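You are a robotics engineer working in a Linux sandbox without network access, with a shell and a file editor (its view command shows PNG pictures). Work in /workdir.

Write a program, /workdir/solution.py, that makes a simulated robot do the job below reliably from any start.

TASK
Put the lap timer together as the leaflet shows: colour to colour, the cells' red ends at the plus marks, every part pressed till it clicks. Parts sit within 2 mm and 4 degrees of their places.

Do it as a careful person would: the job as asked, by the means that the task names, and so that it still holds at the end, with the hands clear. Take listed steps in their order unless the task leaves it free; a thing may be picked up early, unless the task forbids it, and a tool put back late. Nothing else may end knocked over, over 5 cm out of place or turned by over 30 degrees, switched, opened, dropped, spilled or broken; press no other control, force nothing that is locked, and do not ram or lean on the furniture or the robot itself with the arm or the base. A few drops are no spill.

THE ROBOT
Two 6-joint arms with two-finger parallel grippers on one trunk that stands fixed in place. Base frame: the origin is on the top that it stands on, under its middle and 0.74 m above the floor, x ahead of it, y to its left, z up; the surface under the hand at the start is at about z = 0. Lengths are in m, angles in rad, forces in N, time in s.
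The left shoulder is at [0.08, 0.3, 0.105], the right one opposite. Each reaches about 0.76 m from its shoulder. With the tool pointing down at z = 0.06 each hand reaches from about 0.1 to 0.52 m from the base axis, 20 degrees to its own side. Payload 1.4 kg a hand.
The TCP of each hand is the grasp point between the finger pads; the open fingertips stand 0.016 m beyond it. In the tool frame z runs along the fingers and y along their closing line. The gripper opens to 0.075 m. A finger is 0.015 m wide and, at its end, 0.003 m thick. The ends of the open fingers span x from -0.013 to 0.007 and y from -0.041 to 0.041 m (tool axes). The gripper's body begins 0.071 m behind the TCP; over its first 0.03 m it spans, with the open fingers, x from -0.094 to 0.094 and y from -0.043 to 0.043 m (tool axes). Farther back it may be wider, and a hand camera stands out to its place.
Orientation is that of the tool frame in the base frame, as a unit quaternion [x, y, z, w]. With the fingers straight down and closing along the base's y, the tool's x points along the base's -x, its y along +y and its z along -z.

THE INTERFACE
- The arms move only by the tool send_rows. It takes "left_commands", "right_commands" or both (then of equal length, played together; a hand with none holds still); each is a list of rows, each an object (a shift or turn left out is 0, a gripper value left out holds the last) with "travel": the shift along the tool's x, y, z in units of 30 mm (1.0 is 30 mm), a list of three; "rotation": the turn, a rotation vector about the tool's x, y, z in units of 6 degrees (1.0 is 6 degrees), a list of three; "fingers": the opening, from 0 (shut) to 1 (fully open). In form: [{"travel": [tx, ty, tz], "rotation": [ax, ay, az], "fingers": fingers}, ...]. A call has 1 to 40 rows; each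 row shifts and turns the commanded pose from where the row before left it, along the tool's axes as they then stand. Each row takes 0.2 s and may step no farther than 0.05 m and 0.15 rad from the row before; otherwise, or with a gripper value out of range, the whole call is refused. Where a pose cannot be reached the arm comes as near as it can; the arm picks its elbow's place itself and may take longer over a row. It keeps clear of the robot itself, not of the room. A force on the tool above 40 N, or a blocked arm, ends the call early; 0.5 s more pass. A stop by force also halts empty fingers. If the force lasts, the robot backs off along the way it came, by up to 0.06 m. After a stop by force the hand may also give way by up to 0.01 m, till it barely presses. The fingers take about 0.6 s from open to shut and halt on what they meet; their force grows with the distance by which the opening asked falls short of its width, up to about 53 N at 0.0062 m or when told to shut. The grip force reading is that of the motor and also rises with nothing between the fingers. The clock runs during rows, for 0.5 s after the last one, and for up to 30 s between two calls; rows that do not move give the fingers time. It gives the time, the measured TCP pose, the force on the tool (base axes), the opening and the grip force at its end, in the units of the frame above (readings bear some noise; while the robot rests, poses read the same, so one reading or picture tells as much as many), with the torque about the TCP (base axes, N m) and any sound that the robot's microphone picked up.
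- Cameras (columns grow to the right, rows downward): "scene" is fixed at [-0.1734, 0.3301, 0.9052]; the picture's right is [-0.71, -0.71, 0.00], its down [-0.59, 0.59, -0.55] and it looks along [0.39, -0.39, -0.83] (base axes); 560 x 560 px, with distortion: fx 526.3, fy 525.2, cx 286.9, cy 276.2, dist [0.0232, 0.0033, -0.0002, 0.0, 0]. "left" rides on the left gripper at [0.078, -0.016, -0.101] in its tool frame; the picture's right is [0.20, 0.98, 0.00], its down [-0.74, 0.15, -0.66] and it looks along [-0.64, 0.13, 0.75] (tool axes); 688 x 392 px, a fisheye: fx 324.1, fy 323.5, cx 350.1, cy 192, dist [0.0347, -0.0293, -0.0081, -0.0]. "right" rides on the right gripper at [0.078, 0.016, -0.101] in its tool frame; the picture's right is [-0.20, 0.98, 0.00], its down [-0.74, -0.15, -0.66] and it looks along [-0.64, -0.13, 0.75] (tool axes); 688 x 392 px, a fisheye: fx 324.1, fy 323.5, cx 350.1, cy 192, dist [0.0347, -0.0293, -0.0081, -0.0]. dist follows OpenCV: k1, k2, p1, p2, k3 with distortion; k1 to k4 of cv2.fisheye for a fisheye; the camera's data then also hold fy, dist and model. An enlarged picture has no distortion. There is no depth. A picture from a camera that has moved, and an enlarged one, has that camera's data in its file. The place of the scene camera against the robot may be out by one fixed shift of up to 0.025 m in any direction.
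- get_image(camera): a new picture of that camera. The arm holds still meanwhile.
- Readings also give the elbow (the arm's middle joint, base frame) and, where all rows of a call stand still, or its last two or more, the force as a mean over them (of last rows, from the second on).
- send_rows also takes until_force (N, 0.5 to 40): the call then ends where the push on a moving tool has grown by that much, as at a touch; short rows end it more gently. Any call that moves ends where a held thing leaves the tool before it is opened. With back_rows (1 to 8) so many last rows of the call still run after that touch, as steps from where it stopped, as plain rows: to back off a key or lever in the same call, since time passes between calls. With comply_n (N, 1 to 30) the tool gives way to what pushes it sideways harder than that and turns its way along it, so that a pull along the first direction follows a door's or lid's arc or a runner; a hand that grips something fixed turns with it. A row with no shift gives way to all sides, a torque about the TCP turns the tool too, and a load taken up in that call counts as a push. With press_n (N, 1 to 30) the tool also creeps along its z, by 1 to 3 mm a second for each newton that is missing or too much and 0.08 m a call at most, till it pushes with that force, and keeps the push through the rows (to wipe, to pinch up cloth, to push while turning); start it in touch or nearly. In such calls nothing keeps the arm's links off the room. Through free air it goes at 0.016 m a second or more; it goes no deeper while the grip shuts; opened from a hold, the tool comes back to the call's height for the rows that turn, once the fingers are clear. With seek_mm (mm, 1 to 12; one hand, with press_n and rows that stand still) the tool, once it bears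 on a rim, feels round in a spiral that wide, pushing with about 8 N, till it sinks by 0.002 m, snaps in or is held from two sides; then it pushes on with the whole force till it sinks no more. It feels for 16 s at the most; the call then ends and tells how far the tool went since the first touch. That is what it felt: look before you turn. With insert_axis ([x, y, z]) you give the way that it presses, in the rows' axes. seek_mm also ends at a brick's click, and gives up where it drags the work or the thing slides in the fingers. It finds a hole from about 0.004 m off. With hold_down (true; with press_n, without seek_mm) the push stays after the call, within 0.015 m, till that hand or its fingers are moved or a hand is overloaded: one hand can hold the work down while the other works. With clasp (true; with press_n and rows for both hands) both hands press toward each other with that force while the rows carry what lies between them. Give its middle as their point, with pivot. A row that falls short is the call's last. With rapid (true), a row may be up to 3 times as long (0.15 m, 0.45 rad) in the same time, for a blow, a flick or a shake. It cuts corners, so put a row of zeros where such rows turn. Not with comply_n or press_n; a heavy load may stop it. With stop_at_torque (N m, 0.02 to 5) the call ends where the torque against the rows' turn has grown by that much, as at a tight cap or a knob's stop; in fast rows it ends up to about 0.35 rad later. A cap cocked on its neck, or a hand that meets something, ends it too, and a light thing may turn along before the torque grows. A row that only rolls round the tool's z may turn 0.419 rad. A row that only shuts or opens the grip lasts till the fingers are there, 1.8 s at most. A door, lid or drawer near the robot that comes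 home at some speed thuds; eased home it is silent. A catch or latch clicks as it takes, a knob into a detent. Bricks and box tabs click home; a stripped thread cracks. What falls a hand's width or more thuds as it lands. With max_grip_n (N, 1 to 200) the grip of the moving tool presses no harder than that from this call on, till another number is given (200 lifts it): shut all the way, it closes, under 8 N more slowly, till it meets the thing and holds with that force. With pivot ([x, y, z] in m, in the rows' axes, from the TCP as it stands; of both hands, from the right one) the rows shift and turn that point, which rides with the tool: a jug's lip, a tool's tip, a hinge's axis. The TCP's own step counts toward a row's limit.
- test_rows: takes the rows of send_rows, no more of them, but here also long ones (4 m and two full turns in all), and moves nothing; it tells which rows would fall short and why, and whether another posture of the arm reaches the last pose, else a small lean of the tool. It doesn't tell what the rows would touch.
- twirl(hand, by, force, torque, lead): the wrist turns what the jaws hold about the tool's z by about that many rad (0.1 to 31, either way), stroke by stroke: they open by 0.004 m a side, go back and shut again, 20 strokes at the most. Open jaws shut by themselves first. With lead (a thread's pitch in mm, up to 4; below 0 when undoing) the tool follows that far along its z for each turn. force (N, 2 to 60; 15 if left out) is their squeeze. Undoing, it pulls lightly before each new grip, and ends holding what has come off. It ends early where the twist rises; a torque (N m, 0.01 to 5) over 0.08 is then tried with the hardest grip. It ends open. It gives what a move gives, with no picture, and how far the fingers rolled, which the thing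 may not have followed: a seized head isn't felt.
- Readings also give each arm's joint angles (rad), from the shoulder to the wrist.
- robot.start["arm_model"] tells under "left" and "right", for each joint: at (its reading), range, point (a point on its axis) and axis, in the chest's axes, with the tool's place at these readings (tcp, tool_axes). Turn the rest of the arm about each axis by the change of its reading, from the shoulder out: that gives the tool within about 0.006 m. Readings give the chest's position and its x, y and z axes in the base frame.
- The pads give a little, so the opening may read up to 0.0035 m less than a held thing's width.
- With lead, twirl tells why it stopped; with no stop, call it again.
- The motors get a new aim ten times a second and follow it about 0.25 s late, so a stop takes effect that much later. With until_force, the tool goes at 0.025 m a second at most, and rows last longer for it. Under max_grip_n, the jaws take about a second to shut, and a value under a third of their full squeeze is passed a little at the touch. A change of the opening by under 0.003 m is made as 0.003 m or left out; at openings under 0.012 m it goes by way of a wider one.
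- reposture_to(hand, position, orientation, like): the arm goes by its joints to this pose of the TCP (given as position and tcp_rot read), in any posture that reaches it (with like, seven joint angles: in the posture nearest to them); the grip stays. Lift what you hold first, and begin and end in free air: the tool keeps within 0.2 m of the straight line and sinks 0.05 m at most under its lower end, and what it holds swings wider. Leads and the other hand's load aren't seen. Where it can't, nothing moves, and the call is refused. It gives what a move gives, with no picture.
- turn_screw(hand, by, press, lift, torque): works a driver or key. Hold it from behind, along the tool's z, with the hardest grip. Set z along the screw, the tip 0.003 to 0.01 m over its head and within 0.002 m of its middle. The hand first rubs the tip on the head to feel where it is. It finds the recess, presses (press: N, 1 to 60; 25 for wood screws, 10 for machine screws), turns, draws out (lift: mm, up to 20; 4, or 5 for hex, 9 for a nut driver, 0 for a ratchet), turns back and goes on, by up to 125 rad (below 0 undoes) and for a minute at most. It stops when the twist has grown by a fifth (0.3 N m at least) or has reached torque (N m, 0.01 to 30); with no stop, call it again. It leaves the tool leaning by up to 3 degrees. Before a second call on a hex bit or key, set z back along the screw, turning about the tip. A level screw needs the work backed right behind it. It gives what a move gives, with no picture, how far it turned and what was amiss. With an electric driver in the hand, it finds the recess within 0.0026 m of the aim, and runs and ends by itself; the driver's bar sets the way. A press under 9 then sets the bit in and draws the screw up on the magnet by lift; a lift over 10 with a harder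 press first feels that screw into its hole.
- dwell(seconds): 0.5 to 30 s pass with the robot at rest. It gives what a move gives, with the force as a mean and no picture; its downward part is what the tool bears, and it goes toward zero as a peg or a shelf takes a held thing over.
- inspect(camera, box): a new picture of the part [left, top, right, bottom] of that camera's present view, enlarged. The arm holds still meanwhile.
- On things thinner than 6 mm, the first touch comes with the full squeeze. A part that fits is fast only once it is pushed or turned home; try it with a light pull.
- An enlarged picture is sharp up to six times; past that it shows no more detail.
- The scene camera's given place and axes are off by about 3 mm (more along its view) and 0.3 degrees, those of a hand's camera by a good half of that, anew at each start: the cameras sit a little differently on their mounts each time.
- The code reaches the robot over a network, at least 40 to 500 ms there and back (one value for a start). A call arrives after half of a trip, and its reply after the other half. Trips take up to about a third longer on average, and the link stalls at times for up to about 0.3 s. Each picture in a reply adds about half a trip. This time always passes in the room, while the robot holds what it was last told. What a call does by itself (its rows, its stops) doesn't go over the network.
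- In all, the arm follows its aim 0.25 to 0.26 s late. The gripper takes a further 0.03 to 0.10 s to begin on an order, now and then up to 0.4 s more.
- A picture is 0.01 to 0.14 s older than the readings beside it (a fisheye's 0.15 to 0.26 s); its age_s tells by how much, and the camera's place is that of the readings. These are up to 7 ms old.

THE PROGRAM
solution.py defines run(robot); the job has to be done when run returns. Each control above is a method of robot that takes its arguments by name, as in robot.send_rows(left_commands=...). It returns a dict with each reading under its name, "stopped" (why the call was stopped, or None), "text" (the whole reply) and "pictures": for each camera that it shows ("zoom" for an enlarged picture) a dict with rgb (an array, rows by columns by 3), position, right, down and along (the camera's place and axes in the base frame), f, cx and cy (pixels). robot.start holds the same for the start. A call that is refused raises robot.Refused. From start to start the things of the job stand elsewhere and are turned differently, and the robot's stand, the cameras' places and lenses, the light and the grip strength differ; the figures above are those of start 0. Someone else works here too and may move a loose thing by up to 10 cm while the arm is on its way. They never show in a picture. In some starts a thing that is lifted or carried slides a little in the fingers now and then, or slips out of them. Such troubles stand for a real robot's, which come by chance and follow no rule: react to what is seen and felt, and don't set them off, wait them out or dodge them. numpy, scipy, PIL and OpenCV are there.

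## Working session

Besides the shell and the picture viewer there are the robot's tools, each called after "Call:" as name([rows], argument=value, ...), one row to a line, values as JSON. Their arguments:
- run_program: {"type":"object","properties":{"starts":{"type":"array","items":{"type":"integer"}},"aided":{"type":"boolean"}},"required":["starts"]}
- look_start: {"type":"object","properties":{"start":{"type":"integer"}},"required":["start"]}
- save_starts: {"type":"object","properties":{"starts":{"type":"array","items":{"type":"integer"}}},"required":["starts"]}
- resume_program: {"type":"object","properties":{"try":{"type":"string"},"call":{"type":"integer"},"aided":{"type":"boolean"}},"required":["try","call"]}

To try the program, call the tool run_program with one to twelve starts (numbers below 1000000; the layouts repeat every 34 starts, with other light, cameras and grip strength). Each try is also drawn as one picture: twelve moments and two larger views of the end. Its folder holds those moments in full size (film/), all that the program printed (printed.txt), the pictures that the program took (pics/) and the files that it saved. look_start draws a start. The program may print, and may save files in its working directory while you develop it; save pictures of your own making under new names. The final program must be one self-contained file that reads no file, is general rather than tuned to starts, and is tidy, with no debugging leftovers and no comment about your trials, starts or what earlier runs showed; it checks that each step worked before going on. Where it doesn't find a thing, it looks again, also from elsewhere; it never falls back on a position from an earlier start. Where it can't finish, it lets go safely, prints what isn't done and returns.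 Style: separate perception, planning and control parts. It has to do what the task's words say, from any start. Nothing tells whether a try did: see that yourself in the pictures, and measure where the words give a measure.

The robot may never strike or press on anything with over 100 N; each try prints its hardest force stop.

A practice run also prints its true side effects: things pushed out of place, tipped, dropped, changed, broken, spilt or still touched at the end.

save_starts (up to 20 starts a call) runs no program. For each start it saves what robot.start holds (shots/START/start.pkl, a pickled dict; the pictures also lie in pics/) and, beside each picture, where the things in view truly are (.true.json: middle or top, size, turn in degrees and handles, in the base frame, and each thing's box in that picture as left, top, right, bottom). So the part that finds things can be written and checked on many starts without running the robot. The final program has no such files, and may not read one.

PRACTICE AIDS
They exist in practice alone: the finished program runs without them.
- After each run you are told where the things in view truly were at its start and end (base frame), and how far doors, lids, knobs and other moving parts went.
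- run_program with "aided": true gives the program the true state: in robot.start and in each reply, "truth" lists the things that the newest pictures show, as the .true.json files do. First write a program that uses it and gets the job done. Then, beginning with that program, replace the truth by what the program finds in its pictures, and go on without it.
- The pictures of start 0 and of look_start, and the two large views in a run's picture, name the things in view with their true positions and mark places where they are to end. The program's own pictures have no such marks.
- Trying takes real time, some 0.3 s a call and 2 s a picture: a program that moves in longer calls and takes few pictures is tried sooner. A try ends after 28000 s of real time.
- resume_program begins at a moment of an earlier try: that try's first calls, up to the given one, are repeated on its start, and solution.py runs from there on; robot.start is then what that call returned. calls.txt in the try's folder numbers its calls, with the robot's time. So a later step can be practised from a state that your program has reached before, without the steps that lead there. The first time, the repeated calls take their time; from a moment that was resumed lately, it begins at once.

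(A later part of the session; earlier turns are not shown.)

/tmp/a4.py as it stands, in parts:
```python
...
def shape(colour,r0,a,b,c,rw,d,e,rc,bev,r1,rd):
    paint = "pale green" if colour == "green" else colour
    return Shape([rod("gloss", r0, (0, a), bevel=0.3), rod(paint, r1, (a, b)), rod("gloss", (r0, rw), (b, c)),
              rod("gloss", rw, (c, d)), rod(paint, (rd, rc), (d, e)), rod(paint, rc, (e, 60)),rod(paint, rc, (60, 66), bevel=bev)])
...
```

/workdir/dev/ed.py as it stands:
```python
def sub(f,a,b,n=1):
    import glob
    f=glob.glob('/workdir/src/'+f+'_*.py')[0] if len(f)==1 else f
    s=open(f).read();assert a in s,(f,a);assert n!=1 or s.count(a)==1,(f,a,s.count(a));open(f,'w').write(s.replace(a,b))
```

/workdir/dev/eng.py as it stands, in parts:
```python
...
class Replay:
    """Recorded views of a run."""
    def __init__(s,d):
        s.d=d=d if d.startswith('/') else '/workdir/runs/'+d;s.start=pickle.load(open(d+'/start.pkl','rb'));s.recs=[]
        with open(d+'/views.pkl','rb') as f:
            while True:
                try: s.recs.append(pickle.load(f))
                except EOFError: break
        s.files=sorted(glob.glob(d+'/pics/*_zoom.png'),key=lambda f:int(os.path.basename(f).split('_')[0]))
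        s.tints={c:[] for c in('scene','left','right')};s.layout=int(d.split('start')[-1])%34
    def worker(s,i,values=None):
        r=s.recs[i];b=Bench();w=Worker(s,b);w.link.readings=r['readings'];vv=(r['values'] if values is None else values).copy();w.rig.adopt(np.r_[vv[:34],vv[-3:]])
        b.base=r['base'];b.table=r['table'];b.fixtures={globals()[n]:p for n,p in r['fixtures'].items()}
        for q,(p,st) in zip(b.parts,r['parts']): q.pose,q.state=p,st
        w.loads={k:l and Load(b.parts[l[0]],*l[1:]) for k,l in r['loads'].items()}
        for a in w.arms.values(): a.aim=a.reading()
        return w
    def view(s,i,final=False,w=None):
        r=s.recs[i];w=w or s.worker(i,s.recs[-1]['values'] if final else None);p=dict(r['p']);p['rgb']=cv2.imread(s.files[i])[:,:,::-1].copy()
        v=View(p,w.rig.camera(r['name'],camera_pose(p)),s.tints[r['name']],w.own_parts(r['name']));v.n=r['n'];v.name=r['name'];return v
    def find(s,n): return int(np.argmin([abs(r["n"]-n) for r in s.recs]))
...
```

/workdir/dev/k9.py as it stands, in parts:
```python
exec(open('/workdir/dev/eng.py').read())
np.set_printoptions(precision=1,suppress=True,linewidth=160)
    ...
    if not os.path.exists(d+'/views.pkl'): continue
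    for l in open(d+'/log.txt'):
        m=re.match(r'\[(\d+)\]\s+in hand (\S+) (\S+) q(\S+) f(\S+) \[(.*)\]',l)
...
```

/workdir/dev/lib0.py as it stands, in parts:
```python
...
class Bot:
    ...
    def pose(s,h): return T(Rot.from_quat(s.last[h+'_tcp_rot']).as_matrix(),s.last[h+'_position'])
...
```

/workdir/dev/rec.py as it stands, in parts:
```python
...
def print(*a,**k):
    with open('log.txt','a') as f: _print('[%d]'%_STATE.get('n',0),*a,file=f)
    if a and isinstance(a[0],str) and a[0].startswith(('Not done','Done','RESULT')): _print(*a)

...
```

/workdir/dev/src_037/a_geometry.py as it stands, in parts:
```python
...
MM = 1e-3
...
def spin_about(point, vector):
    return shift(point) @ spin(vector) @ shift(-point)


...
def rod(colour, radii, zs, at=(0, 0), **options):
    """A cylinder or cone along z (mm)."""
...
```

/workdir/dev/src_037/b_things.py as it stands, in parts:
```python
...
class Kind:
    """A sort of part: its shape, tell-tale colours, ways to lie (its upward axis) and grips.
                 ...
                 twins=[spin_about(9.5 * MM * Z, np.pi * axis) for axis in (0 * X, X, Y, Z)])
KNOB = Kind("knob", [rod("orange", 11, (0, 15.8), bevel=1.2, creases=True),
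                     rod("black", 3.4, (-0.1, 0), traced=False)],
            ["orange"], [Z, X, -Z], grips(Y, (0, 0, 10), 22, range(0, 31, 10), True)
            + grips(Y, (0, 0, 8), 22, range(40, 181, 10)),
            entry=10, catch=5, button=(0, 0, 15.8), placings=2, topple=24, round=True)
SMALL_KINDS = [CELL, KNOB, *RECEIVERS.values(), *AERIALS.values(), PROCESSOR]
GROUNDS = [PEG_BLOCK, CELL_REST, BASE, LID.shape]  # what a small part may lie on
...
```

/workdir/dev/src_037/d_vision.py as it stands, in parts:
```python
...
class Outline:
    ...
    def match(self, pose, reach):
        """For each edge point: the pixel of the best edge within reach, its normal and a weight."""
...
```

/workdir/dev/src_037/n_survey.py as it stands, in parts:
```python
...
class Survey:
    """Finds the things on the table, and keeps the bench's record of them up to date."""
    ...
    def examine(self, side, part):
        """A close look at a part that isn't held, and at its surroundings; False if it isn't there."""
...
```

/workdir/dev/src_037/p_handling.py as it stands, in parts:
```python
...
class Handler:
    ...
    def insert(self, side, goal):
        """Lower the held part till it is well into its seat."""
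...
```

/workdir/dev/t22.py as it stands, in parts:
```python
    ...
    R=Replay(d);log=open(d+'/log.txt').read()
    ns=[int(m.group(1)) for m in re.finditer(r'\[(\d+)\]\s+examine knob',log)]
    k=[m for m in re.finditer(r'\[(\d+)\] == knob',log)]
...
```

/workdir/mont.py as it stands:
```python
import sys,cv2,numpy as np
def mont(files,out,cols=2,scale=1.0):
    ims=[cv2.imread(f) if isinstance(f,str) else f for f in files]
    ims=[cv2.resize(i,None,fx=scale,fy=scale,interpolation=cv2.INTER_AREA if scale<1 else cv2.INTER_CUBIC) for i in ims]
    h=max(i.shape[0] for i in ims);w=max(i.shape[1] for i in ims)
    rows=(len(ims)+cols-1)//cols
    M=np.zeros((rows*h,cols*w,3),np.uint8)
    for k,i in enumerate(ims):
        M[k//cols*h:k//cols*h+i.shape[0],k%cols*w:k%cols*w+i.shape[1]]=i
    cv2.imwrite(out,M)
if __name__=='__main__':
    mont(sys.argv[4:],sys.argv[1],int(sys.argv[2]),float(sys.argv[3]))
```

```bash
cd /workdir; grep -n -A32 "^COLOURS\|^COLOUR_" src/a_geometry.py | head -70; cat src/k_control.py src/m_worker.py
```

```text
158:COLOURS = {
159-    "red": (0, 13, 0.45, 2.0, 0.12, 2.0),
160-    "orange": (22, 9, 0.66, 2.0, 0.15, 2.0),
161-    "yellow": (51, 14, 0.56, 2.0, 0.12, 2.0),
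162-    "green": (130, 28, 0.50, 2.0, 0.08, 2.0),
163-    "pale green": (130, 32, 0.33, 2.0, 0.08, 2.0),
164-    "blue": (214, 18, 0.45, 2.0, 0.10, 2.0),
165-    "purple": (268, 22, 0.30, 2.0, 0.12, 2.0),
166-    "navy": (218, 25, 0.25, 2.0, 0.04, 2.0),
167-    "slate": (0, 999, -1.0, 0.36, -1.0, 0.45),
168-    "brass": (42, 14, 0.53, 2.0, 0.08, 2.0),
169-    "board": (135, 55, -1.0, 2.0, 0.06, 2.0),
170-    "black": (0, 999, -1.0, 2.0, -1.0, 0.36),
171-    "gloss": (0, 999, -1.0, 2.0, -1.0, 0.42),
172-    "white": (0, 999, -1.0, 0.25, 0.25, 2.0),
173-    "grey": (0, 999, -1.0, 0.26, 0.12, 2.0),
174-    "wood": (33, 10, 0.26, 0.60, 0.15, 2.0),
175-    "steel": (0, 999, -1.0, 2.0, -1.0, 2.0),
176-    "any": (0, 999, -1.0, 2.0, -1.0, 2.0),
177-    "shaded red": (3, 15, 0.45, 2.0, 0.10, 2.0),
178-    "shaded yellow": (45, 18, 0.62, 2.0, 0.12, 2.0),
179-    "shaded green": (118, 42, 0.46, 2.0, 0.06, 2.0),
180-    "shaded pale green": (115, 48, 0.24, 2.0, 0.06, 2.0),
181-    "shaded gloss": (0, 999, -1.0, 2.0, -1.0, 0.54),
182-    "shaded blue": (214, 24, -1.0, 2.0, 0.08, 2.0),
183-    "shaded purple": (272, 28, -1.0, 2.0, 0.10, 2.0),
184-}
185-GLARING = {  # as above, for a face that mirrors a lamp
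186-    "red": (2, 14, 0.2, 2.0, 0.7, 2.0),
187-    "orange": (18, 7, 0.42, 2.0, 0.12, 2.0),
188-    "yellow": (56, 9, 0.16, 2.0, 0.75, 2.0),
189-    "green": (125, 40, 0.16, 2.0, 0.6, 2.0),
190-    "blue": (208, 26, 0.2, 2.0, 0.6, 2.0),
--
194:COLOUR_INDEX = {name: i for i, name in enumerate(COLOURS)}
195:COLOUR_TABLE = np.array(list(COLOURS.values()), np.float32)
196-GLARE_TABLE = np.array([GLARING.get(name.split()[-1], limits) for name, limits in COLOURS.items()], np.float32)
197-GREY, STEEL, ANY = (COLOUR_INDEX[name] for name in ("grey", "steel", "any"))
198-SHADED = np.array([COLOUR_INDEX.get(f"shaded {name}", index) for name, index in COLOUR_INDEX.items()])
199-
200-
201-class Solid:
202-    """A convex piece of one colour. Its edges are sought in pictures only if it is `traced`."""
203-
204-    def __init__(self, colour, points, traced=True, bevel=0.0, creases=False):
205-        self.colour, self.traced, self.bevel, self.creases = colour, traced, bevel * MM, creases
206-        self.points = np.asarray(points, float) * MM
207-        self.profile, self.frame = None, np.eye(4)  # of a rod: its measures, and the axes in which they hold
208-        hull = ConvexHull(self.points)
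209-        self.planes = hull.equations[np.unique(hull.equations.round(6), axis=0, return_index=True)[1]]
210-        self.edges = []
211-        for face, neighbours in enumerate(hull.neighbors):
212-            for corner, other in enumerate(neighbours):
213-                normals = hull.equations[[face, other], :3]
214-                if face < other and normals[0] @ normals[1] < 0.999:
215-                    self.edges.append([*self.points[np.delete(hull.simplices[face], corner)], *normals])
216-
217-    def placed(self, pose):
218-        solid = Solid(self.colour, carry(pose, self.points) / MM, self.traced, self.bevel / MM, self.creases)
219-        if self.profile is not None:
220-            solid.profile, solid.frame, solid.edges = self.profile, pose @ self.frame, []
221-        return solid
222-
223-
224-def block(colour, xs, ys, zs, **options):
225-    """A box between these bounds (mm)."""
226-    return Solid(colour, list(itertools.product(xs, ys, zs)), **options)
227-


# ======================================================================================
# Control
# ======================================================================================

class Trouble(Exception):
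    """A step did not go as planned."""


class NoWay(Trouble):
    """No way was found for a move, so it was not begun."""


SETBACKS = (Trouble, ValueError, cv2.error)  # the last two come of a fit or a plan that has no solution


class Link:
    """The robot's controls and its latest readings."""

    def __init__(self, robot):
        self.robot, self.readings = robot, robot.start
        self.catches = []  # what has been heard: 1 where a catch took, -1 where one came undone

    def call(self, control, **arguments):
        try:
            reply = getattr(self.robot, control)(**arguments)
        except self.robot.Refused as refusal:
            raise Trouble(f"{control} was refused: {refusal}") from refusal
        if "left_position" in reply:
            self.readings = reply
        heard = " ".join(line for line in reply["text"].splitlines() if line.startswith("heard"))
        self.catches += [1] * (heard.count("snap") + heard.count("click")) + [-1] * heard.count("pop")
        return reply


class Arm:
    """One arm. Tool poses and joint angles are the true ones; `aim` is the commanded pose, as it would read."""

    ROW_SHIFT, ROW_TURN = 0.04, 0.125

    def __init__(self, link, rig, side):
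        self.link, self.rig, self.side = link, rig, side
        self.aim, self.opening = self.reading(), FULL_OPENING

    @property
    def build(self):
        return self.rig.builds[self.side]

    def reading(self):
        return tool_reading(self.link.readings, self.side)

    def tool(self):
        return self.build.true_pose(self.reading())

    def joints(self):
        return self.build.joints(self.tool())

    def width(self):
        return self.link.readings[f"{self.side}_gripper_width"]

    def commands(self, aims, opening=None):
        poses = np.concatenate([[self.aim], aims])
        fingers = {} if opening is None else {"fingers": float(np.clip(opening / FULL_OPENING, 0, 1))}
        return {f"{self.side}_commands": [{"travel": (step[:3, 3] / 0.03).tolist(),
                                           "rotation": (turn_vector(step) / (6 * DEG)).tolist(), **fingers}
                                          for step in inverse(poses[:-1]) @ poses[1:]]}

    def play(self, aims, opening=None, **options):
        """Command these poses, one a row. Tells why the arm stopped short of the last, or None."""
        if not np.isfinite(aims).all():
            raise Trouble("a pose is out of reach")
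        for batch in np.array_split(aims, 1 + (len(aims) - 1) // 40):
            reply = self.link.call("send_rows", **self.commands(batch, opening), **options)
            self.opening = self.opening if opening is None else opening
            if reply["stopped"] or "out of reach" in reply["text"]:
                self.aim = self.reading()
                return reply["stopped"] or "a pose was out of reach"
            self.aim = batch[-1]
        return None

    def perform(self, aims):
        stopped = self.play(aims)
        if stopped:
            raise Trouble(f"the {self.side} arm was stopped: {stopped}")

    def paced(self, joints, speed):
        """Row by row poses along a list of postures, starting and ending gently."""
        poses = self.build.tool(joints)
        shifts = np.linalg.norm(np.diff(poses[:, :3, 3], axis=0), axis=1)
        turns = Rotation.from_matrix((inverse(poses[:-1]) @ poses[1:])[:, :3, :3]).magnitude()
        effort = np.r_[0, np.cumsum(np.maximum(shifts / self.ROW_SHIFT, turns / self.ROW_TURN) + 1e-9)] / speed
        rows = np.arange(int(effort[-1]) + 4)
        steps = np.minimum(1, np.minimum(rows + 1, rows[::-1] + 0.6) / 3)
        marks = np.r_[np.cumsum(steps) / steps.sum(), 1] * effort[-1]
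        return self.build.reading(self.build.tool(np.column_stack([np.interp(marks, effort, q) for q in joints.T])))

    def relax(self):
        """Reckon further rows from where the arm has come to rest."""
        if length(difference(self.aim, self.reading())[:3]) > 4 * MM:
            self.play([self.aim] * 2)
        self.aim = self.reading()

    def can_follow(self, joints):
        if not np.isfinite(joints).all():
            return False
        self.relax()
        sample = joints[np.unique(np.linspace(0, len(joints) - 1, 40).round().astype(int))]
        reply = self.link.call("test_rows", **self.commands(self.build.reading(self.build.tool(sample))))
        return "fall short" not in reply["text"]

    def follow(self, joints, speed):
        if not np.isfinite(joints).all():
            raise Trouble("a pose is out of reach")
        self.perform(self.paced(joints, speed))

    def line_to(self, goal):
        start = self.build.true_pose(self.aim)
        return self.build.joints(np.array([between(start, goal, share) for share in np.linspace(0, 1, 12)]))

    def slide(self, goal, speed=0.5):
        """Go straight to a pose."""
        self.follow(self.line_to(goal), speed)

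    def close_in(self, poses):
        """Go through these near poses one by one, each time allowing for how the arm trails."""
        for pose in poses:
            trail = difference(self.aim, self.reading())
            if length(trail[:3]) > 0.015 or length(trail[3:]) > 0.1:
                raise Trouble(f"the {self.side} arm does not follow")
            aim = nudged(self.build.reading(pose), trail)
            if not np.isfinite(aim).all():
                raise Trouble("a pose is out of reach")
            step = difference(aim, self.aim)
            rows = 2 + int(max(length(step[:3]) / 0.008, length(step[3:]) / 0.04))
            self.perform(np.array([between(self.aim, aim, share) for share in np.linspace(0, 1, rows + 1)[1:]]))

    def sink(self, depth, force):
        """Go straight down by this much, or until the push has grown by the force."""
        tools = over(self.build.true_pose(self.aim), -spaced(0, max(depth, MM), 4 * MM)[1:])
        self.play(self.build.reading(tools), until_force=force)

    def bear_down(self, force, rows=8, **options):
        """Press straight down with a steady force."""
        self.play([self.aim] * rows, press_n=force, insert_axis=(-self.tool()[2, :3]).tolist(), **options)
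        self.aim = self.reading()

    def feel_for_hole(self):
        """Bearing on a rim, feel round for the way down."""
        self.bear_down(12, rows=2, seek_mm=4)

    def fingers(self, opening):
        self.play([self.aim], opening)


# ======================================================================================
# Moving about and looking
# ======================================================================================

def lens_box(picture, local):
    """The box in a camera's own picture that holds points given in the camera's axes."""
    radius = np.maximum(np.hypot(local[:, 0], local[:, 1]), 1e-9)
    angle = np.minimum(np.arctan2(radius, local[:, 2]), 1.2)
    reach = picture["f"] * (angle if picture["model"] == "fisheye" else np.tan(angle))
    pixels = local[:, :2] * (reach / radius)[:, None] + (picture["cx"], picture["cy"])
    size = np.array(picture["rgb"].shape[1::-1])
    middle = np.clip((pixels.min(0) + pixels.max(0)) / 2, 20, size - 20)
    half = np.maximum(np.ptp(pixels, axis=0) / 2, size[0] / 12)
    return np.r_[np.maximum(middle - half, 0), np.minimum(middle + half, size)].astype(int).tolist()


class Load:
    """A part in a hand: its pose in the tool's axes, and the width by which it is held."""

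    def __init__(self, part, in_hand, width):
        self.part, self.in_hand, self.width = part, in_hand, width
        self.sure, self.tries = True, 0  # whether it was made out at the last look; how often it was to be seated


class Worker:
    """Both arms and all cameras. One arm works at a time, while the other rests."""

    def __init__(self, robot, bench):
        self.link, self.rig, self.bench = Link(robot), Rig(robot.start), bench
        self.arms = {side: Arm(self.link, self.rig, side) for side in MIRROR}
        self.lenses = robot.start["pictures"]
        self.tints = {name: [] for name in self.lenses}
        self.loads = dict.fromkeys(MIRROR)
        self.barred = {side: [] for side in MIRROR}  # tool poses that have proved out of reach

    def space(self, side, terrain=None):
        """The room that an arm has while the other one rests."""
        other = self.arms["left" if side == "right" else "right"]
        terrain = terrain or Terrain(self.bench.things() + STANDS, self.bench.table)
        bars = [(start, end, radius + 0.008) for start, end, radius in arm_bars(other.build, RESTING)]
        return Space(self.arms[side].build, terrain, POST + bars, self.barred[side])

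    def load_probes(self, side):
        load = self.loads[side]
        return load and carry(load.in_hand, shape_probes(load.part.kind.shape))

    def rest(self, sides=MIRROR):
        for side in sides:
            if np.abs(self.arms[side].joints() - RESTING).max() > 0.15:
                self.travel(side, RESTING)

    def go(self, side, joints, opening=None):
        """Bring an arm to a posture by a free way."""
        self.rest(set(MIRROR) - {side})
        self.travel(side, joints, opening)

    def travel(self, side, joints, opening=None):
        """The fingers are narrowed to the opening before the arm sets off, or widened once it is there."""
        arm, load = self.arms[side], self.loads[side]
        if opening is not None and opening < arm.opening:
            arm.fingers(opening)
        width = load.width if load else round(arm.opening, 3)
        paths = self.space(side).paths(arm.joints(), joints, width, self.load_probes(side))
        path = next(filter(arm.can_follow, itertools.islice(paths, 6)), None)
        if path is None:
            raise NoWay(f"no free way for the {side} arm")
        arm.follow(path, 0.7 if load else 1.0)
        if opening is not None and opening > arm.opening:
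            arm.fingers(opening)

    def view(self, name, middle, radius):
        """An enlarged picture of a ball of this radius."""
        lens = self.lenses[name]
        camera = (self.rig.camera(name, camera_pose(lens)) if name == "scene"
                  else self.arms[name].tool() @ self.rig.mounts[name])
        centre = carry(inverse(camera), middle)
        ring = spins(2, evenly(8))[:, :3, 0] @ frame_from(centre, X + 0.1 * Y).T
        picture = self.link.call("inspect", camera=name, box=lens_box(lens, centre + radius * ring))["pictures"]["zoom"]
        return View(picture, self.rig.camera(name, camera_pose(picture)), self.tints[name], self.own_parts(name))

    def own_parts(self, name):
        """The robot's parts, as they stand in a camera's way."""
        bars, things = list(POST), list(PLATES)
        for side, arm in self.arms.items():
            bars += arm_bars(arm.build, arm.joints())[:2 if side == name else None]
            if side == name:
                load = self.loads[side]
                things.append((gripper_shape(load.width if load else round(arm.width(), 3)), arm.tool()))
        return things + [bar(*entry) for entry in bars]

    def shares_in_view(self, side, tools, points):
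        """For each pose of the tool, the share of the points that its camera sees past the fingers and their load."""
        mount, load = self.rig.mounts[side], self.loads[side]
        rays = unit(carry(inverse(tools), points).reshape(-1, 3) - mount[:3, 3])
        slopes = rays @ mount[:3, :3]
        seen = (np.abs(slopes[:, :2]) < slopes[:, 2:] * (1.3, 0.62)).all(1)
        for shape, pose in ((gripper_shape(load.width), np.eye(4)), (load.part.kind.shape, load.in_hand)):
            seen &= np.isinf(shape.cast(carry(inverse(pose), mount[:3, 3]), rays @ pose[:3, :3])[0])
        return seen.reshape(len(tools), -1).mean(1)

    def vantages(self, side, target, distance):
        space = self.space(side)
        screens = [bar(*entry) for entry in zip(*space.bars)] + list(self.bench.fixtures.items())
        return space.viewpoints(self.rig.mounts[side], target, distance, screens)

    def face(self, target, distance, sides=MIRROR, shun=()):
        """Bring a hand's camera over a point, best along another line of sight than those to shun; tells which."""
        options = []
        for side in sides:
            joints, sights, costs = self.vantages(side, target, distance)
            costs = costs + 0.15 * np.abs(joints - self.arms[side].joints()).sum(1)
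            for sight in shun:
                costs += 3 * np.exp((sights @ sight - 1) / 0.1)
            options += [(costs[i], side, joints[i]) for i in np.argsort(costs)[:40:8]]
        for _, side, joints in sorted(options, key=lambda option: option[0]):
            try:
                self.go(side, joints, None if self.loads[side] else FULL_OPENING)
                return side
            except NoWay:
                continue
        raise NoWay("no camera can be brought there")

    def sight_base(self, name):
        """Look at the base and learn from it where the camera truly is; False if it isn't made out."""
        base, fresh = self.bench.base, self.rig.sighted(name) < 2
        view = self.view(name, base[:3, 3], 0.17 if fresh else 0.14)
        guesses = slide_onto(view, BASE, base, (0.15 if fresh else 0.05) * view.f)
        fit = max((Fit([view], BASE, guess, stiffness(30, 8), reach=24, count=700) for guess in guesses),
                  key=lambda fit: fit.quality)
        if fit.quality < 0.55 or fit.count < 150:
            return False
        self.rig.learn(name, view, fit)
        self.bench.base = self.rig.base
        return True

    def calibrate(self, side):
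        """Look at the base from postures that differ as much as may be."""
        taken = []
        while self.rig.sighted(side) < 6:
            joints, _, costs = self.vantages(side, self.bench.base[:3, 3], 0.27 if len(taken) < 2 else 0.2)
            if len(taken) > 14 or not len(joints):
                raise Trouble(f"the {side} camera can't make out the base")
            if taken:
                distances = np.linalg.norm((joints[:, None] - taken) * [2, 1.5, 1.5, 1, 1, 0.7], axis=2)
                costs = costs - 1.5 * np.minimum(distances.min(1), 1.6)
            taken.append(joints[np.argmin(costs)])
            try:
                self.go(side, taken[-1], FULL_OPENING)
            except NoWay:
                continue
            self.sight_base(side)
```

```bash
cd /workdir; cat src/c_arms.py src/h_space.py; ls runs/037_start194 runs/037_start194/pics | head -30; ls runs/037_start194/pics | tail -12
```

```text
# ======================================================================================
# The robot's own build
# ======================================================================================

MIRROR = {"left": -1, "right": 1}
UPPER_ARM, FOREARM, WRIST, MOTOR, FOREARM_BEND, MOTOR_BEND = 0.264, 0.2522, 0.0739, 0.066, -0.2403, -1.74
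SHOULDER, WRIST_TO_TCP = np.array([0.02, 0, 0.105]), np.array([0.044, 0, 0.1664])
LOWEST = np.array([-2.583, -1.536, 0.035, -1.536, 0.035, -2.059])
HIGHEST = np.array([3.019, 2.059, 3.054, 1.536, 3.107, 2.059])
RESTING = np.array([0, -0.85, 1.97, 1.1, np.pi / 2, 0])
FULL_OPENING = 0.075


def foot_of(side):
    return np.array([0.06, -0.3 * MIRROR[side], 0])


def chain(side, joints):
    """In the axes of the arm's foot: shoulder, elbow, forearm's end, wrist and its motor, and the tool's pose."""
    q = np.moveaxis(joints, -1, 0)
    mirror, swing = MIRROR[side], spins(2, MIRROR[side] * q[0])
    slopes = np.stack([q[1], q[1] + q[2] + FOREARM_BEND, q[1] + q[2] + q[3], q[1] + q[2] + q[3] + MOTOR_BEND], -1)
    steps = np.stack([np.sin(slopes), 0 * slopes, np.cos(slopes)], -1) * [[UPPER_ARM], [FOREARM], [WRIST], [MOTOR]]
    knuckles = SHOULDER + np.concatenate([0 * steps[..., :1, :], np.cumsum(steps, -2)], -2)
    knuckles = knuckles @ np.swapaxes(swing[..., :3, :3], -1, -2)
    tool = swing @ spins(1, slopes[..., 2]) @ spins(0, mirror * (q[4] - np.pi / 2)) @ spins(2, mirror * q[5])
    tool[..., :3, 3] = knuckles[..., 3, :] + tool[..., :3, :3] @ WRIST_TO_TCP
    return knuckles, tool


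def unchain(side, tools):
    """The joint angles for tool poses given in the axes of the arm's foot; NaN where out of reach."""
    wrist = carry(tools, -WRIST_TO_TCP)
    swing = np.arctan2(wrist[..., 1], wrist[..., 0])
    local = spins(2, -swing) @ tools
    slope = np.arctan2(local[..., 0, 2], local[..., 2, 2]) % (2 * np.pi)
    out = np.hypot(wrist[..., 0], wrist[..., 1]) - SHOULDER[0] - WRIST * np.sin(slope)
    up = wrist[..., 2] - SHOULDER[2] - WRIST * np.cos(slope)
    cosine = (out ** 2 + up ** 2 - UPPER_ARM ** 2 - FOREARM ** 2) / (2 * UPPER_ARM * FOREARM)
    bend = np.where(np.abs(cosine) < 1, np.arccos(np.clip(cosine, -1, 1)), np.nan)
    lift = np.arctan2(out, up) - np.arctan2(FOREARM * np.sin(bend), UPPER_ARM + FOREARM * cosine)
    mirror, elbow = MIRROR[side], bend - FOREARM_BEND
    return np.stack([mirror * swing, lift, elbow, slope - lift - elbow,
                     np.pi / 2 - mirror * np.arcsin(np.clip(local[..., 1, 2], -1, 1)),
                     mirror * np.arctan2(local[..., 1, 0], local[..., 1, 1])], -1)


class Build:
    """An arm as it truly stands: the pose of its foot, and by how much its joints' readings are off."""

    def __init__(self, side, foot, offsets):
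        self.side, self.foot, self.offsets = side, foot, offsets

    def joints(self, tools):
        return unchain(self.side, inverse(self.foot) @ tools)

    def tool(self, joints):
        return self.foot @ chain(self.side, joints)[1]

    def knuckles(self, joints):
        return carry(self.foot, chain(self.side, joints)[0])

    def true_pose(self, reading):
        return self.tool(unchain(self.side, shift(-foot_of(self.side)) @ reading) + self.offsets)

    def reading(self, tools):
        return shift(foot_of(self.side)) @ chain(self.side, self.joints(tools) - self.offsets)[1]

    def slack(self, joints):
        """How far the joints are from the ends of their ranges, from a straight elbow and from a wrist
        right over the shoulder; negative when out of reach."""
        low, high = LOWEST + np.maximum(self.offsets, 0), HIGHEST + np.minimum(self.offsets, 0)
        room = np.minimum(joints - low, high - joints)
        room[..., 2] -= 0.3
        wrist = chain(self.side, joints * [0, 1, 1, 1, 1, 1])[0][..., 3, :]
        return np.nan_to_num(np.minimum(room.min(-1), 5 * (wrist[..., 0] - 0.045)), nan=-1.0)


@functools.cache
def gripper_shape(opening):
    """The fingers as their own camera sees them."""
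    half = opening / MM / 2
    outline = [(7.3, 16.3, 3.3), (-3.3, 16.3, 3.3), (8.5, -8, 8.5), (-25, -8, 8.5)]
    root = [(8.5, -8, 8.5), (-25, -8, 8.5), (10, -56, 26), (-70, -56, 26)]
    solids = [Solid("any", [(x, side * (half + k * thick), z) for x, z, thick in piece for k in (0, 1)], traced=False)
              for side in (-1, 1) for piece in (outline, root)]
    reach = max(43, half + 26)
    return Shape(solids + [block("any", (-96, 10), (-reach, reach), (-90, -54), traced=False)])


def bar(start, end, radius):
    """A shape and its pose that stand for a round bar between two points."""
    axis = end - start
    return (Shape([rod("any", radius / MM, (-radius / MM, (length(axis) + radius) / MM), traced=False)]),
            pose_of(frame_from(axis, X + 0.3 * Y), start))


def arm_bars(build, joints):
    """The arm's links and its hand as bars: start, end and radius."""
    shoulder, elbow, forearm_end, wrist, motor = build.knuckles(joints)
    hand = [((-44, 0, -166), (-44, 0, -90), 45), ((0, 0, -112), (92, 16 * MIRROR[build.side], -112), 22),
            ((-44, -35, -72), (-44, 35, -72), 58), ((-10, -40, -20), (-10, 40, -20), 38)]
    return ([(foot_of(build.side), shoulder, 0.046), (shoulder, elbow, 0.045), (elbow, forearm_end, 0.05),
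             (forearm_end, wrist, 0.05), (wrist, motor, 0.038)]
            + [(*carry(build.tool(joints), np.array([a, b]) * MM), radius * MM) for a, b, radius in hand])


def stands(height):
    """The foot of the camera's post, and the plates of the arms as blocks of this height (mm)."""
    plate = Shape([block("any", (-37, 37), (-104, 104), (0, height), traced=False)])
    socket = Shape([rod("any", 52, (0, 44), traced=False), rod("any", 37, (44, 82), traced=False)])
    return [(socket, np.eye(4))] + [(plate, shift(foot_of(side))) for side in MIRROR]


POST = [(0 * Z, 0.06 * Z, 0.036), (np.array([0.01, 0, 0.06]), np.array([-0.133, 0, 0.47]), 0.024)]
PLATES, STANDS = stands(4), stands(62)  # as they look, and the room over them that no hand may enter


# ======================================================================================
# Planning: free space, paths through it, and places to look from
# ======================================================================================

def alike(tools, tool):
    """Whether poses of the tool are nearly the same as this one."""
    change = (tools - tool)[..., :3, :]
    return (np.linalg.norm(change[..., 3], axis=-1) < 0.015) & (np.linalg.norm(change[..., :3], axis=(-2, -1)) < 0.3)


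def effort_between(start, end):
    return np.abs((end - start) * [2, 2, 1.5, 1, 1, 0.7]).max(-1)


def posture_line(corners):
    return np.vstack([np.linspace(a, b, int(effort_between(a, b) / 0.05) + 2) for a, b in zip(corners, corners[1:])])


@functools.cache
def finger_probes(width, opening):
    """Points of the tool on the fingers' ends, and in the room that they sweep in shutting to a width."""
    sections = (16, -3, 3), (9, -9, 4.6), (2, -16, 6.2), (-8, -25, 8.5), (-20, -35, 13)
    return np.array([(x * MM, side * y, z * MM) for z, back, thick in sections for x in spaced(back, 7.5, 7)
                     for y in (width / 2, opening / 2 + thick * MM) for side in (-1, 1)])


@functools.cache
def body_probes(side, opening):
    """Points of the tool on the fingers' roots, the gripper's body and its camera."""
    half = opening / MM / 2
    reach = max(43, half + 26)
    points = [(x, k * y, -37) for x in spaced(-50, 9, 15) for y in (half, half + 18) for k in (-1, 1)]
    points += itertools.product(spaced(-96, 10, 16), spaced(-reach, reach, 16), [-55])
    points += itertools.product((-96, 10), spaced(-reach, reach, 30), (-72, -90))
    points += itertools.product((-95, -70), (-20, 0, 20), [-110])
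    points += [(-44 + 30 * np.cos(a), 30 * np.sin(a), z) for a in evenly(8) for z in (-110, -140, -170, -200)]
    points += itertools.product(spaced(10, 70, 15), (-12, 12), [-107])
    points += itertools.product((73, 89, 105), 16 * MIRROR[side] + np.array([-16, 0, 16]), (-96, -128))
    return np.array(points) * MM


def hand_probes(side, opening, load=None):
    return np.vstack([body_probes(side, opening), finger_probes(opening, opening)] + ([] if load is None else [load]))


@functools.cache
def hand_balls(side, opening):
    """Balls (middle and radius) that fill the hand."""
    half = opening / MM / 2
    pairs = (0, half - 5, 5, 12), (-15, half - 2, -25, 29), (-78, max(half, 20) + 2, -72, 31), (-5, half + 2, -72, 26)
    return MM * np.array([(x, k * y, z, radius) for x, y, z, radius in pairs for k in (-1, 1)]
                         + [(89, 16 * MIRROR[side], -112, 19), (45, 0, -112, 12), (-44, 0, -110, 42)])


@functools.cache
def shape_probes(shape):
    """Points all over the box that holds a shape."""
    low, high = shape.points.min(0), shape.points.max(0)
    return np.array(list(itertools.product(*(spaced(a, b, 0.02) for a, b in zip(low, high)))))


class Terrain:
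    """The height of all that stands on the table, as maps in which it is widened by several margins (mm).

    Walls rise from the table's far and right edges."""

    CELL, CORNER, CELLS, MARGINS = 2 * MM, np.array([-0.5, -1.1]), np.array([750, 1100]), (0, 4, 8, 20, 50)

    def __init__(self, things, table):
        self.table, heights = table, np.full(self.CELLS, 2, np.float32)
        (_, right), (far, _) = self.cells(table)
        heights[:far, right:] = 0
        for shape, pose in things:
            for solid in shape.solids:
                self.stamp(heights, solid, pose)
        self.maps = {0: heights}
        for step in range(1, self.MARGINS[-1] // 2 + 1):
            heights = cv2.dilate(heights, cv2.getStructuringElement(step % 2, (3, 3)))
            if 2 * step in self.MARGINS:
                self.maps[2 * step] = heights

    def cells(self, points):
        return np.clip(((points[..., :2] - self.CORNER) / self.CELL + 0.5).astype(np.int32), 0, self.CELLS - 1)

    def stamp(self, heights, solid, pose):
        points = carry(pose, solid.points)
        (i0, j0), (i1, j1) = self.cells(points.min(0) - self.CELL), self.cells(points.max(0) + self.CELL)
        spots = np.stack(np.mgrid[i0:i1 + 1, j0:j1 + 1], -1) * self.CELL + self.CORNER - pose[:2, 3]
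        normals = solid.planes[:, :3] @ pose[:3, :3].T
        rise = np.where(np.abs(normals[:, 2]) < 1e-4, 1e-4, normals[:, 2])
        levels = (MM * np.hypot(*normals[:, :2].T) - solid.planes[:, 3] - spots @ normals[:, :2].T) / rise + pose[2, 3]
        top, bottom = levels[..., rise > 0].min(-1), levels[..., rise < 0].max(-1)
        window = heights[i0:i1 + 1, j0:j1 + 1]
        np.maximum(window, np.where(top > bottom, np.minimum(top, points[:, 2].max()), 0), out=window)

    def height(self, points, margin):
        cells = self.cells(points)
        return self.maps[margin][cells[..., 0], cells[..., 1]]

    def gap(self, points, margin):
        """For each set of points, the least height of one of them over what lies within the margin of it."""
        return (points[..., 2] - self.height(points, margin)).min(-1)

    def wall_gap(self, points):
        return np.minimum(self.table[1, 0] - points[..., 0], points[..., 1] - self.table[0, 1]).min(-1)

    def fall_risk(self, points):
        """For each set of points, how bad a fall from there would be: from high, onto things, or off the table."""
        middle = points.mean(-2)
        inside = np.minimum(middle[..., :2] - self.table[0], self.table[1] - middle[..., :2]).min(-1)
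        return (points[..., 2].min(-1) / 0.04 + 2 * (self.height(middle, 20) > 0.01)
                + np.maximum(0.16 - inside, 0) / 0.02)


class Space:
    """The room that one arm has, among the things on the table and the robot's other parts."""

    def __init__(self, build, terrain, bars, barred):
        """The bars stand for the robot's other parts; `barred` are tool poses that have proved out of reach."""
        self.build, self.terrain, self.side, self.barred = build, terrain, build.side, barred
        self.bars = [np.array(column) for column in zip(*bars)]

    def arm_gap(self, joints, tools, opening, load=None):
        """How far the links are from the things, and the links, the hand and its load from the robot itself."""
        shoulder, elbow, forearm_end, wrist, motor = np.moveaxis(self.build.knuckles(joints), -2, 0)
        links = np.stack([*np.linspace(elbow, forearm_end, 4), wrist, motor], 1)
        girths = np.array([0.045, 0.04, 0.04, 0.05, 0.045, 0.038])
        balls = hand_balls(self.side, opening)
        if load is not None:
            balls = np.vstack([balls, np.column_stack([load, np.full(len(load), 0.012)])])
        hand, radii = carry(tools, balls[:, :3]), balls[:, 3]
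        starts, ends, thickness = self.bars
        others = gaps_to_segment(np.hstack([links, hand])[:, :, None], starts, ends) - thickness
        column = gaps_to_segment(hand, foot_of(self.side), shoulder[:, None]) - 0.046
        upper_arm = gaps_to_segment(hand, shoulder[:, None], elbow[:, None]) - 0.042
        forearm = gaps_to_segment(hand, elbow[:, None], forearm_end[:, None]) - 0.035
        return np.minimum.reduce([self.terrain.gap(links, 50) - 0.045, self.terrain.wall_gap(links) - 0.06,
                                  (others.min(2) - np.r_[girths, radii]).min(1),
                                  (np.minimum.reduce([column, upper_arm, forearm]) - radii).min(1)])

    def stance_costs(self, tools, opening, load=None):
        """What it costs to hold each of these tool poses, the fingers' ends aside; infinite where it can't be."""
        joints = self.build.joints(tools)
        slack, costs = self.build.slack(joints), np.full(len(tools), np.inf)
        for tool in self.barred:
            slack[alike(tools, tool)] = 0
        chosen = np.flatnonzero(slack > 0.04)
        body = carry(tools[chosen], body_probes(self.side, opening))
        fits = self.terrain.gap(body, 8) > 4 * MM
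        chosen, body = chosen[fits], body[fits]
        gap = self.arm_gap(joints[chosen], tools[chosen], opening, load)
        cramped = (np.clip(1 - self.terrain.gap(body, 20) / 0.015, 0, 1) + np.clip(1 - gap / 0.02, 0, 1)
                   + np.clip(1 - slack[chosen] / 0.2, 0, 1))
        costs[chosen] = np.where(gap > 0, 0.4 * cramped, np.inf)
        return costs

    def push_costs(self, tools):
        """A toll for poses in which the soft wrist doesn't stand over the fingers, so that a push would go sideways."""
        wrists = self.build.knuckles(self.build.joints(tools))[:, 2]
        return np.nan_to_num(14 * np.maximum(np.linalg.norm((wrists - tools[:, :3, 3])[:, :2], axis=1) - 0.04, 0))

    def is_clear(self, tools, opening, load=None):
        return self.terrain.gap(carry(tools, hand_probes(self.side, opening, load)), 8) > 8 * MM

    def clear_above(self, tool, height, opening, load=None):
        """The lowest pose, at least this high over a tool pose, in which the hand and its load are well clear."""
        tools = over(tool, height + spaced(0, 0.08, 0.004))
        clear = self.is_clear(tools, opening, load) & np.isfinite(self.stance_costs(tools, opening, load))
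        return tools[clear.argmax()] if clear.any() else None

    def paths(self, start, goal, opening, load=None):
        """Free ways between two postures as lists of postures, the best first. The load is a set of tool points."""
        lift, probes = np.eye(6)[1], hand_probes(self.side, opening, load)
        simple = [(start - a * lift, goal - b * lift) for a, b in itertools.product((0, 0.12, 0.3, 0.6), repeat=2)]
        random = np.random.default_rng(0).normal(size=(120, 2, 6)) * 0.3 + [0, -0.4, 0, 0, 0, 0]
        families = [(posture_line([start, *detour, goal]) for detour in detours)
                    for detours in (simple, [start, goal] + random, (start + goal) / 2 + 1.5 * random)]
        if load is not None:
            families[0] = itertools.chain(families[0], self.low_ways(start, goal, probes))
        for family in families:
            found = [(self.passage_cost(joints, probes, opening, load), joints) for joints in family]
            yield from (joints for cost, joints in sorted(found, key=lambda entry: entry[0])[:3] if np.isfinite(cost))

    def low_ways(self, start, goal, probes):
        """Ways that bend to one side or the other and rise only over what lies in their path."""
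        first, last = self.build.tool(np.array([start, goal]))
        span = (last - first)[:3, 3]
        for bend in (0, -0.05, 0.05, -0.1, 0.1, -0.17, 0.17):
            count = 3 + int(max((length(span) + 2 * abs(bend)) / 0.012, effort_between(start, goal) / 0.05))
            shares = np.linspace(0, 1, count)[:, None]
            tools = self.build.tool(start + shares * (goal - start))
            tools[:, :3, 3] = first[:3, 3] + shares * span + bend * np.sin(np.pi * shares) * unit(np.cross(Z, span))
            needs = np.clip(0.016 - self.terrain.gap(carry(tools, probes), 20), 0, 0.2)
            tools[:, 2, 3] += (needs - 0.005 * count * np.abs(shares - shares.T)).max(1)
            yield np.vstack([start, self.build.joints(tools), goal])

    def passage_cost(self, joints, probes, opening, load):
        """A price on a way's length and risks; no posture may be worse off than the ends are, nor touch anything."""
        if self.build.slack(joints).min() < min(self.build.slack(joints[[0, -1]]).min(), 0.02):
            return np.inf
        tools = self.build.tool(joints)
        points = carry(tools, probes)
        for gap, least in ((self.terrain.gap(points, 8), 5 * MM), (self.arm_gap(joints, tools, opening, load), 0)):
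            if gap.min() < min(gap[0] - MM, gap[-1] - MM, least):
                return np.inf
        steps, wide = effort_between(joints[:-1], joints[1:]), self.terrain.gap(points, 20)
        if load is None:
            price, wide = steps.sum(), np.minimum(wide, points[..., 2].min(1) - 0.04) - 0.01
        else:
            price = steps @ (1 + self.terrain.fall_risk(carry(tools[1:], load)))
        return price + 0.4 * np.sum(np.clip(0.6 - wide / 0.025, 0, 1) ** 2 + np.clip(1 - gap / 0.015, 0, 1) ** 2)

    def viewpoints(self, mount, target, distance, screens):
        """Postures that show a point from about this distance, with the lines of sight and the costs."""
        tilts = [0 * X] + [tilt * DEG * turn(a * Z) @ X for tilt in (14, 28, 42, 56) for a in evenly(12)]
        rolls = spin(np.pi * X) @ spins(2, evenly(18))
        frames = np.concatenate([spin(tilt) @ rolls for tilt in tilts])
        stretches = np.repeat((0.8, 1, 1.3, 1.8), len(frames))
        frames = np.tile(frames, (4, 1, 1))
        sights = frames[:, :3, 2].copy()
        frames[:, :3, 3] = target - sights * (distance * stretches)[:, None]
        tools = frames @ spins(0, -18 * DEG) @ inverse(mount)
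        costs = self.stance_costs(tools, FULL_OPENING) + 3 * np.abs(np.log(stretches)) + 5 * (1 + sights[:, 2])
        chosen = np.flatnonzero(np.isfinite(costs))
        hand = carry(tools[chosen], hand_probes(self.side, FULL_OPENING))
        chosen = chosen[(self.terrain.gap(hand, 20) > 0.01) & (hand[..., 2].min(1) > 0.06)]
        for shape, pose in screens:
            depth, _ = shape.cast(carry(inverse(pose), target + 0.01 * Z), -sights[chosen] @ pose[:3, :3])
            chosen = chosen[depth > distance * stretches[chosen]]
        return self.build.joints(tools[chosen]), sights[chosen], costs[chosen]
runs/037_start194:
calls.txt
film
film.png
pics
printed.txt
solution.py

runs/037_start194/pics:
000_left.json
000_left.png
000_right.json
000_right.png
000_scene.json
000_scene.png
006_zoom.json
006_zoom.png
010_zoom.json
010_zoom.png
014_zoom.json
014_zoom.png
018_zoom.json
018_zoom.png
022_zoom.json
022_zoom.png
026_zoom.json
026_zoom.png
030_zoom.json
030_zoom.png
034_zoom.json
309_zoom.json
309_zoom.png
313_zoom.json
313_zoom.png
314_zoom.json
314_zoom.png
338_zoom.json
338_zoom.png
343_zoom.json
343_zoom.png
354_zoom.json
354_zoom.png
```

```bash
cd /workdir; sed -n 305,400p runs/037_start194/calls.txt | awk '{printf "%s:%s ", $1, substr($4,1,4)}'; echo; sed -n 150,270p runs/037_start194/calls.txt | awk '{printf "%s:%s ", $1, substr($4,1,4)}'; echo; ls runs/037_start194/pics | grep png | tr '\n' ' '; cat > dev/m1.py <<'E'
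import sys,cv2,numpy as np
sys.path.insert(0,'/workdir')
d=sys.argv[1];ims=[]
for n in sys.argv[2:]:
    im=cv2.imread(f'/workdir/runs/{d}/pics/{int(n):03d}_zoom.png');im=cv2.resize(im,(400,int(400*im.shape[0]/im.shape[1])))
    c=np.zeros((400,400,3),np.uint8);c[:min(400,im.shape[0])]=im[:400];cv2.putText(c,n,(3,16),0,.6,(255,255,255),2);ims.append(c)
while len(ims)%4: ims.append(np.zeros_like(ims[0]))
cv2.imwrite('/workdir/v/m1.png',np.vstack([np.hstack(ims[i:i+4]) for i in range(0,len(ims),4)]))
E
python dev/m1.py 037_start194 $(ls runs/037_start194/pics | grep zoom.png | tail -16 | cut -d_ -f1)
```

```text
305:send 306:test 307:send 308:send 309:insp 310:test 311:send 
150:send 151:send 152:send 153:insp 154:test 155:send 156:test 157:send 158:send 159:send 160:test 161:send 162:send 163:insp 164:send 165:test 166:send 167:send 168:send 169:send 170:send 171:send 172:send 173:insp 174:test 175:send 176:send 177:test 178:send 179:send 180:send 181:test 182:send 183:send 184:insp 185:send 186:test 187:send 188:send 189:send 190:send 191:send 192:send 193:send 194:insp 195:test 196:send 197:test 198:insp 199:insp 200:send 201:send 202:send 203:send 204:send 205:send 206:send 207:test 208:send 209:send 210:insp 211:send 212:test 213:send 214:insp 215:test 216:send 217:insp 218:send 219:test 220:test 221:send 222:insp 223:send 224:test 225:test 226:test 227:send 228:send 229:insp 230:send 231:test 232:test 233:send 234:test 235:send 236:send 237:insp 238:send 239:test 240:send 241:send 242:send 243:send 244:send 245:send 246:send 247:insp 248:test 249:send 250:test 251:send 252:send 253:send 254:test 255:send 256:send 257:insp 258:send 259:test 260:send 261:send 262:send 263:send 264:send 265:send 266:send 267:insp 268:test 269:send 270:test 
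000_left.png 000_right.png 000_scene.png 006_zoom.png 010_zoom.png 014_zoom.png 018_zoom.png 022_zoom.png 026_zoom.png 030_zoom.png 034_zoom.png 040_zoom.png 045_zoom.png 049_zoom.png 053_zoom.png 057_zoom.png 061_zoom.png 067_zoom.png 073_zoom.png 077_zoom.png 084_zoom.png 091_zoom.png 097_zoom.png 103_zoom.png 107_zoom.png 113_zoom.png 117_zoom.png 128_zoom.png 136_zoom.png 139_zoom.png 150_zoom.png 155_zoom.png 156_zoom.png 169_zoom.png 172_zoom.png 176_zoom.png 187_zoom.png 198_zoom.png 208_zoom.png 221_zoom.png 231_zoom.png 235_zoom.png 236_zoom.png 248_zoom.png 252_zoom.png 256_zoom.png 261_zoom.png 269_zoom.png 277_zoom.png 288_zoom.png 299_zoom.png 309_zoom.png 313_zoom.png 314_zoom.png 338_zoom.png 343_zoom.png 354_zoom.png 
```

```bash
cd /workdir; cat > dev/k10.py <<'E'
exec(open('/workdir/dev/eng.py').read())
np.set_printoptions(precision=1,suppress=True,linewidth=160)
import re,glob
for d in sorted(glob.glob('/workdir/runs/03[0-8]_*')):
    R=None
    if not os.path.exists(d+'/views.pkl'): continue
    for l in open(d+'/log.txt'):
        m=re.match(r'\[(\d+)\]\s+examine knob',l)
        if not m: continue
        try:
            R=R or Replay(os.path.basename(d));i=R.find(int(m[1]));[R.view(j) for j in range(max(0,i-5),i)];w=R.worker(i);v=R.view(i,w=w)
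        except Exception as e: print('skip',d,repr(e)[:60]);continue
        w.view=lambda *a:v;s=Survey(w);s.take_in=lambda *a:None;p=w.bench.parts[-1]
        print(d[-12:],m[1],end=' ');s.examine(v.name,p);print('      up',p.pose is not None and p.pose[2,2].round(1))
E
python - <<'E'
exec(open('/workdir/dev/ed.py').read())
sub('b','''KNOB = Kind("knob", [rod("orange", 11, (0, 15.8), bevel=1.2, creases=True),
                     rod("black", 3.4, (-0.1, 0), traced=False)],''','''KNOB = Kind("knob", [rod("orange", 11, (0, 15.8), bevel=1.2, creases=True), rod("hollow", 3.3, (-0.1, 0))],''')
sub('b','''placings=2, topple=24, round=True)
SMALL''','''placings=2, topple=24, round=True,
            twins=[spin_about(7.9 * MM * Z, np.pi * X)])
SMALL''')
sub('a','''    "gloss": (0, 999, -1.0, 2.0, -1.0, 0.42),
''','''    "gloss": (0, 999, -1.0, 2.0, -1.0, 0.42),
    "hollow": (0, 999, -1.0, 2.0, -1.0, 0.6),
''')
E
time python dev/k10.py
```

```text
/030_start40 867    examine knob [533, 518, 537, 151, 150, 142, 135, 444, 79] q0.97 f0.97 [-0.7 -0.7  1.6 -0.5 -0.9 -3.1]
      up 1.0
/031_start64 848    examine knob [485, 475, 474, 202, 204, 178, 177, 446, 132] q0.85 f0.98 [-0.6  0.5  1.2 -0.4  1.  -4.9]
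      up 1.0
/031_start67 863    examine knob [526, 539, 526, 177, 187, 203, 185, 445, 133] q0.96 f0.98 [-0.7  0.3  3.6 -1.7  0.7  3. ]
      up 1.0
/031_start74 1070    examine knob [377, 396, 376, 378, 565, 380, 382, 507, 301] q0.92 f0.96 [-4.2 12.9 -7.4 34.4 82.9 37. ]
      up 1.0
/031_start74 1076    examine knob [529, 459, 537, 157, 151, 142, 127, 446, 85] q0.95 f0.99 [-5.1  3.7  1.2  1.   1.4 -0.6]
      up 1.0
/031_start93 721    examine knob [423, 431, 439, 35, 19, 25, 37, 344, 34] q0.86 f0.97 [-1.6 -2.2  0.8  0.1  0.7 -0. ]
      up 1.0
032_start104 928    examine knob [-330, 482, 552, 203, 194, 130, 151, 479, 166] q0.97 f0.97 [ 3.3 21.7  2.5  3.1 -0.5  6.6]
      up 1.0
032_start104 931    examine knob [558, 561, 555, 303, 330, 318, 348, 481, 328] q0.97 f0.97 [ 0.   0.1  2.6  0.9 -0.8 -2.6]
      up 1.0
032_start105 1125    examine knob [512, 486, 512, 140, 136, 126, 127, 423, 74] q0.93 f0.97 [ 3.3 -4.4  1.4 -0.3  0.1  0.3]
      up 1.0
032_start106 940    examine knob [426, 425, 420, 19, 37, 41, 35, 329, -10] q0.88 f0.93 [-0.4  4.4  1.3 -0.6 -0.3 -0.8]
      up 1.0
032_start106 960    examine knob [376, 379, 373, -6, -16, -18, -13, 303, -51] q0.83 f0.85 [-0.9 -2.8  0.3 -1.6  0.2  2.8]
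      up 1.0
032_start111 712    examine knob [514, 501, 518, 177, 180, 179, 139, 430, 116] q0.92 f0.97 [-0.6 -0.5  2.2 -0.3  0.2 -5.8]
      up 1.0
032_start114 1115    examine knob [503, 506, 503, 135, 131, 158, 105, 414, 101] q0.94 f0.94 [-2.7  0.5  1.   0.5  0.5 -0.2]
      up 1.0
032_start116 861    examine knob [520, 531, 522, 156, 159, 153, 146, 436, 88] q0.94 f0.98 [ 2.1  2.1  2.1 -0.7 -0.5 -2.5]
      up 1.0
032_start117 1123    examine knob [466, 467, 421, 114, 116, 87, 97, 369, 59] q0.93 f0.96 [ 1.4 -0.4  0.9  1.4  0.5 -0.4]
      up 1.0
032_start121 856    examine knob [542, 535, 538, 176, 163, 162, 152, 453, 106] q0.97 f0.97 [ 1.4 -2.4  1.3 -0.5 -0.8  3.5]
      up 1.0
032_start125 806    examine knob [-160, 515] q0.91 f0.97 [ 2.7 11.9  1.5  0.4  1.1  4.6]
      up 1.0
032_start125 834    examine knob [523, 528, 527, 171, 185, 171, 149, 437, 137] q0.96 f0.96 [-1.1  0.2  2.  -0.2 -0.3 -0.1]
      up 1.0
035_start116 877    examine knob [554, 561, 548, 317, 309, 290, 287, 469, 288] q0.99 f0.97 [ 2.2  1.2  3.4  1.4 -2.3  0.3]
      up 1.0
036_start139 742    examine knob [538, 545, 539, 232, 244, 222, 185, 460, 219] q0.96 f0.95 [ 0.8 -4.4  2.3  0.3 -0.5  1. ]
      up 1.0
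036_start148 718    examine knob [556, 558, 554, 297, 284, 240, 255, 473, 263] q0.97 f0.97 [-2.5  0.2  1.9  0.7 -1.2 -1.3]
      up 1.0
036_start151 836    examine knob [540, 543, 375, 532, 367, 325, 345, 455, 346] q0.93 f0.94 [-5.7  1.3  1.2  2.8  0.5 -0.4]
      up 1.0
036_start165 770    examine knob [548, 544, 548, 290, 289, 251, 247, 460, 284] q0.95 f0.97 [-1.5  0.1  2.4  0.8 -0.4 -2.8]
      up 1.0
038_start189 776    examine knob [549, 548, 544, 269, 267, 244, 223, 461, 283] q0.95 f0.96 [-2.4 -1.6  2.   2.1  0.7 -2.3]
      up 1.0
038_start194 800    examine knob [552, 554, 393, 367, 389, 319, 293, 451, 312] q0.96 f0.99 [ 0.7  3.1  5.7 -0.8 -1.9 -4. ]
      up 1.0
038_start194 817    examine knob [247, 414, 341, 460, 232, 234, 219, 601, 361] q0.94 f1.00 [  1.1   0.4  18.8 177.7 -23.8  -0.6]
      up -1.0
038_start194 884    examine knob [559, 557, 560, 583, 320, 319, 296, 549, 585] q0.96 f0.98 [ -1.3   1.7  19.6 159.7  80.6  -0.6]
      up -1.0
038_start194 948    examine knob [561, 564, 561, 603, 333, 326, 293, 557, 602] q0.98 f0.97 [ -0.6  -1.3  18.6 120.7 133.3  -2. ]
      up -1.0
038_start194 1011    examine knob [553, 554, 542, 568, 301, 326, 284, 558, 580] q0.97 f0.98 [ -2.6  -0.7  19.1 119.4 134.2  -2.3]
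      up -1.0
real	0m53.886s
user	0m53.137s
sys	0m0.724s
```

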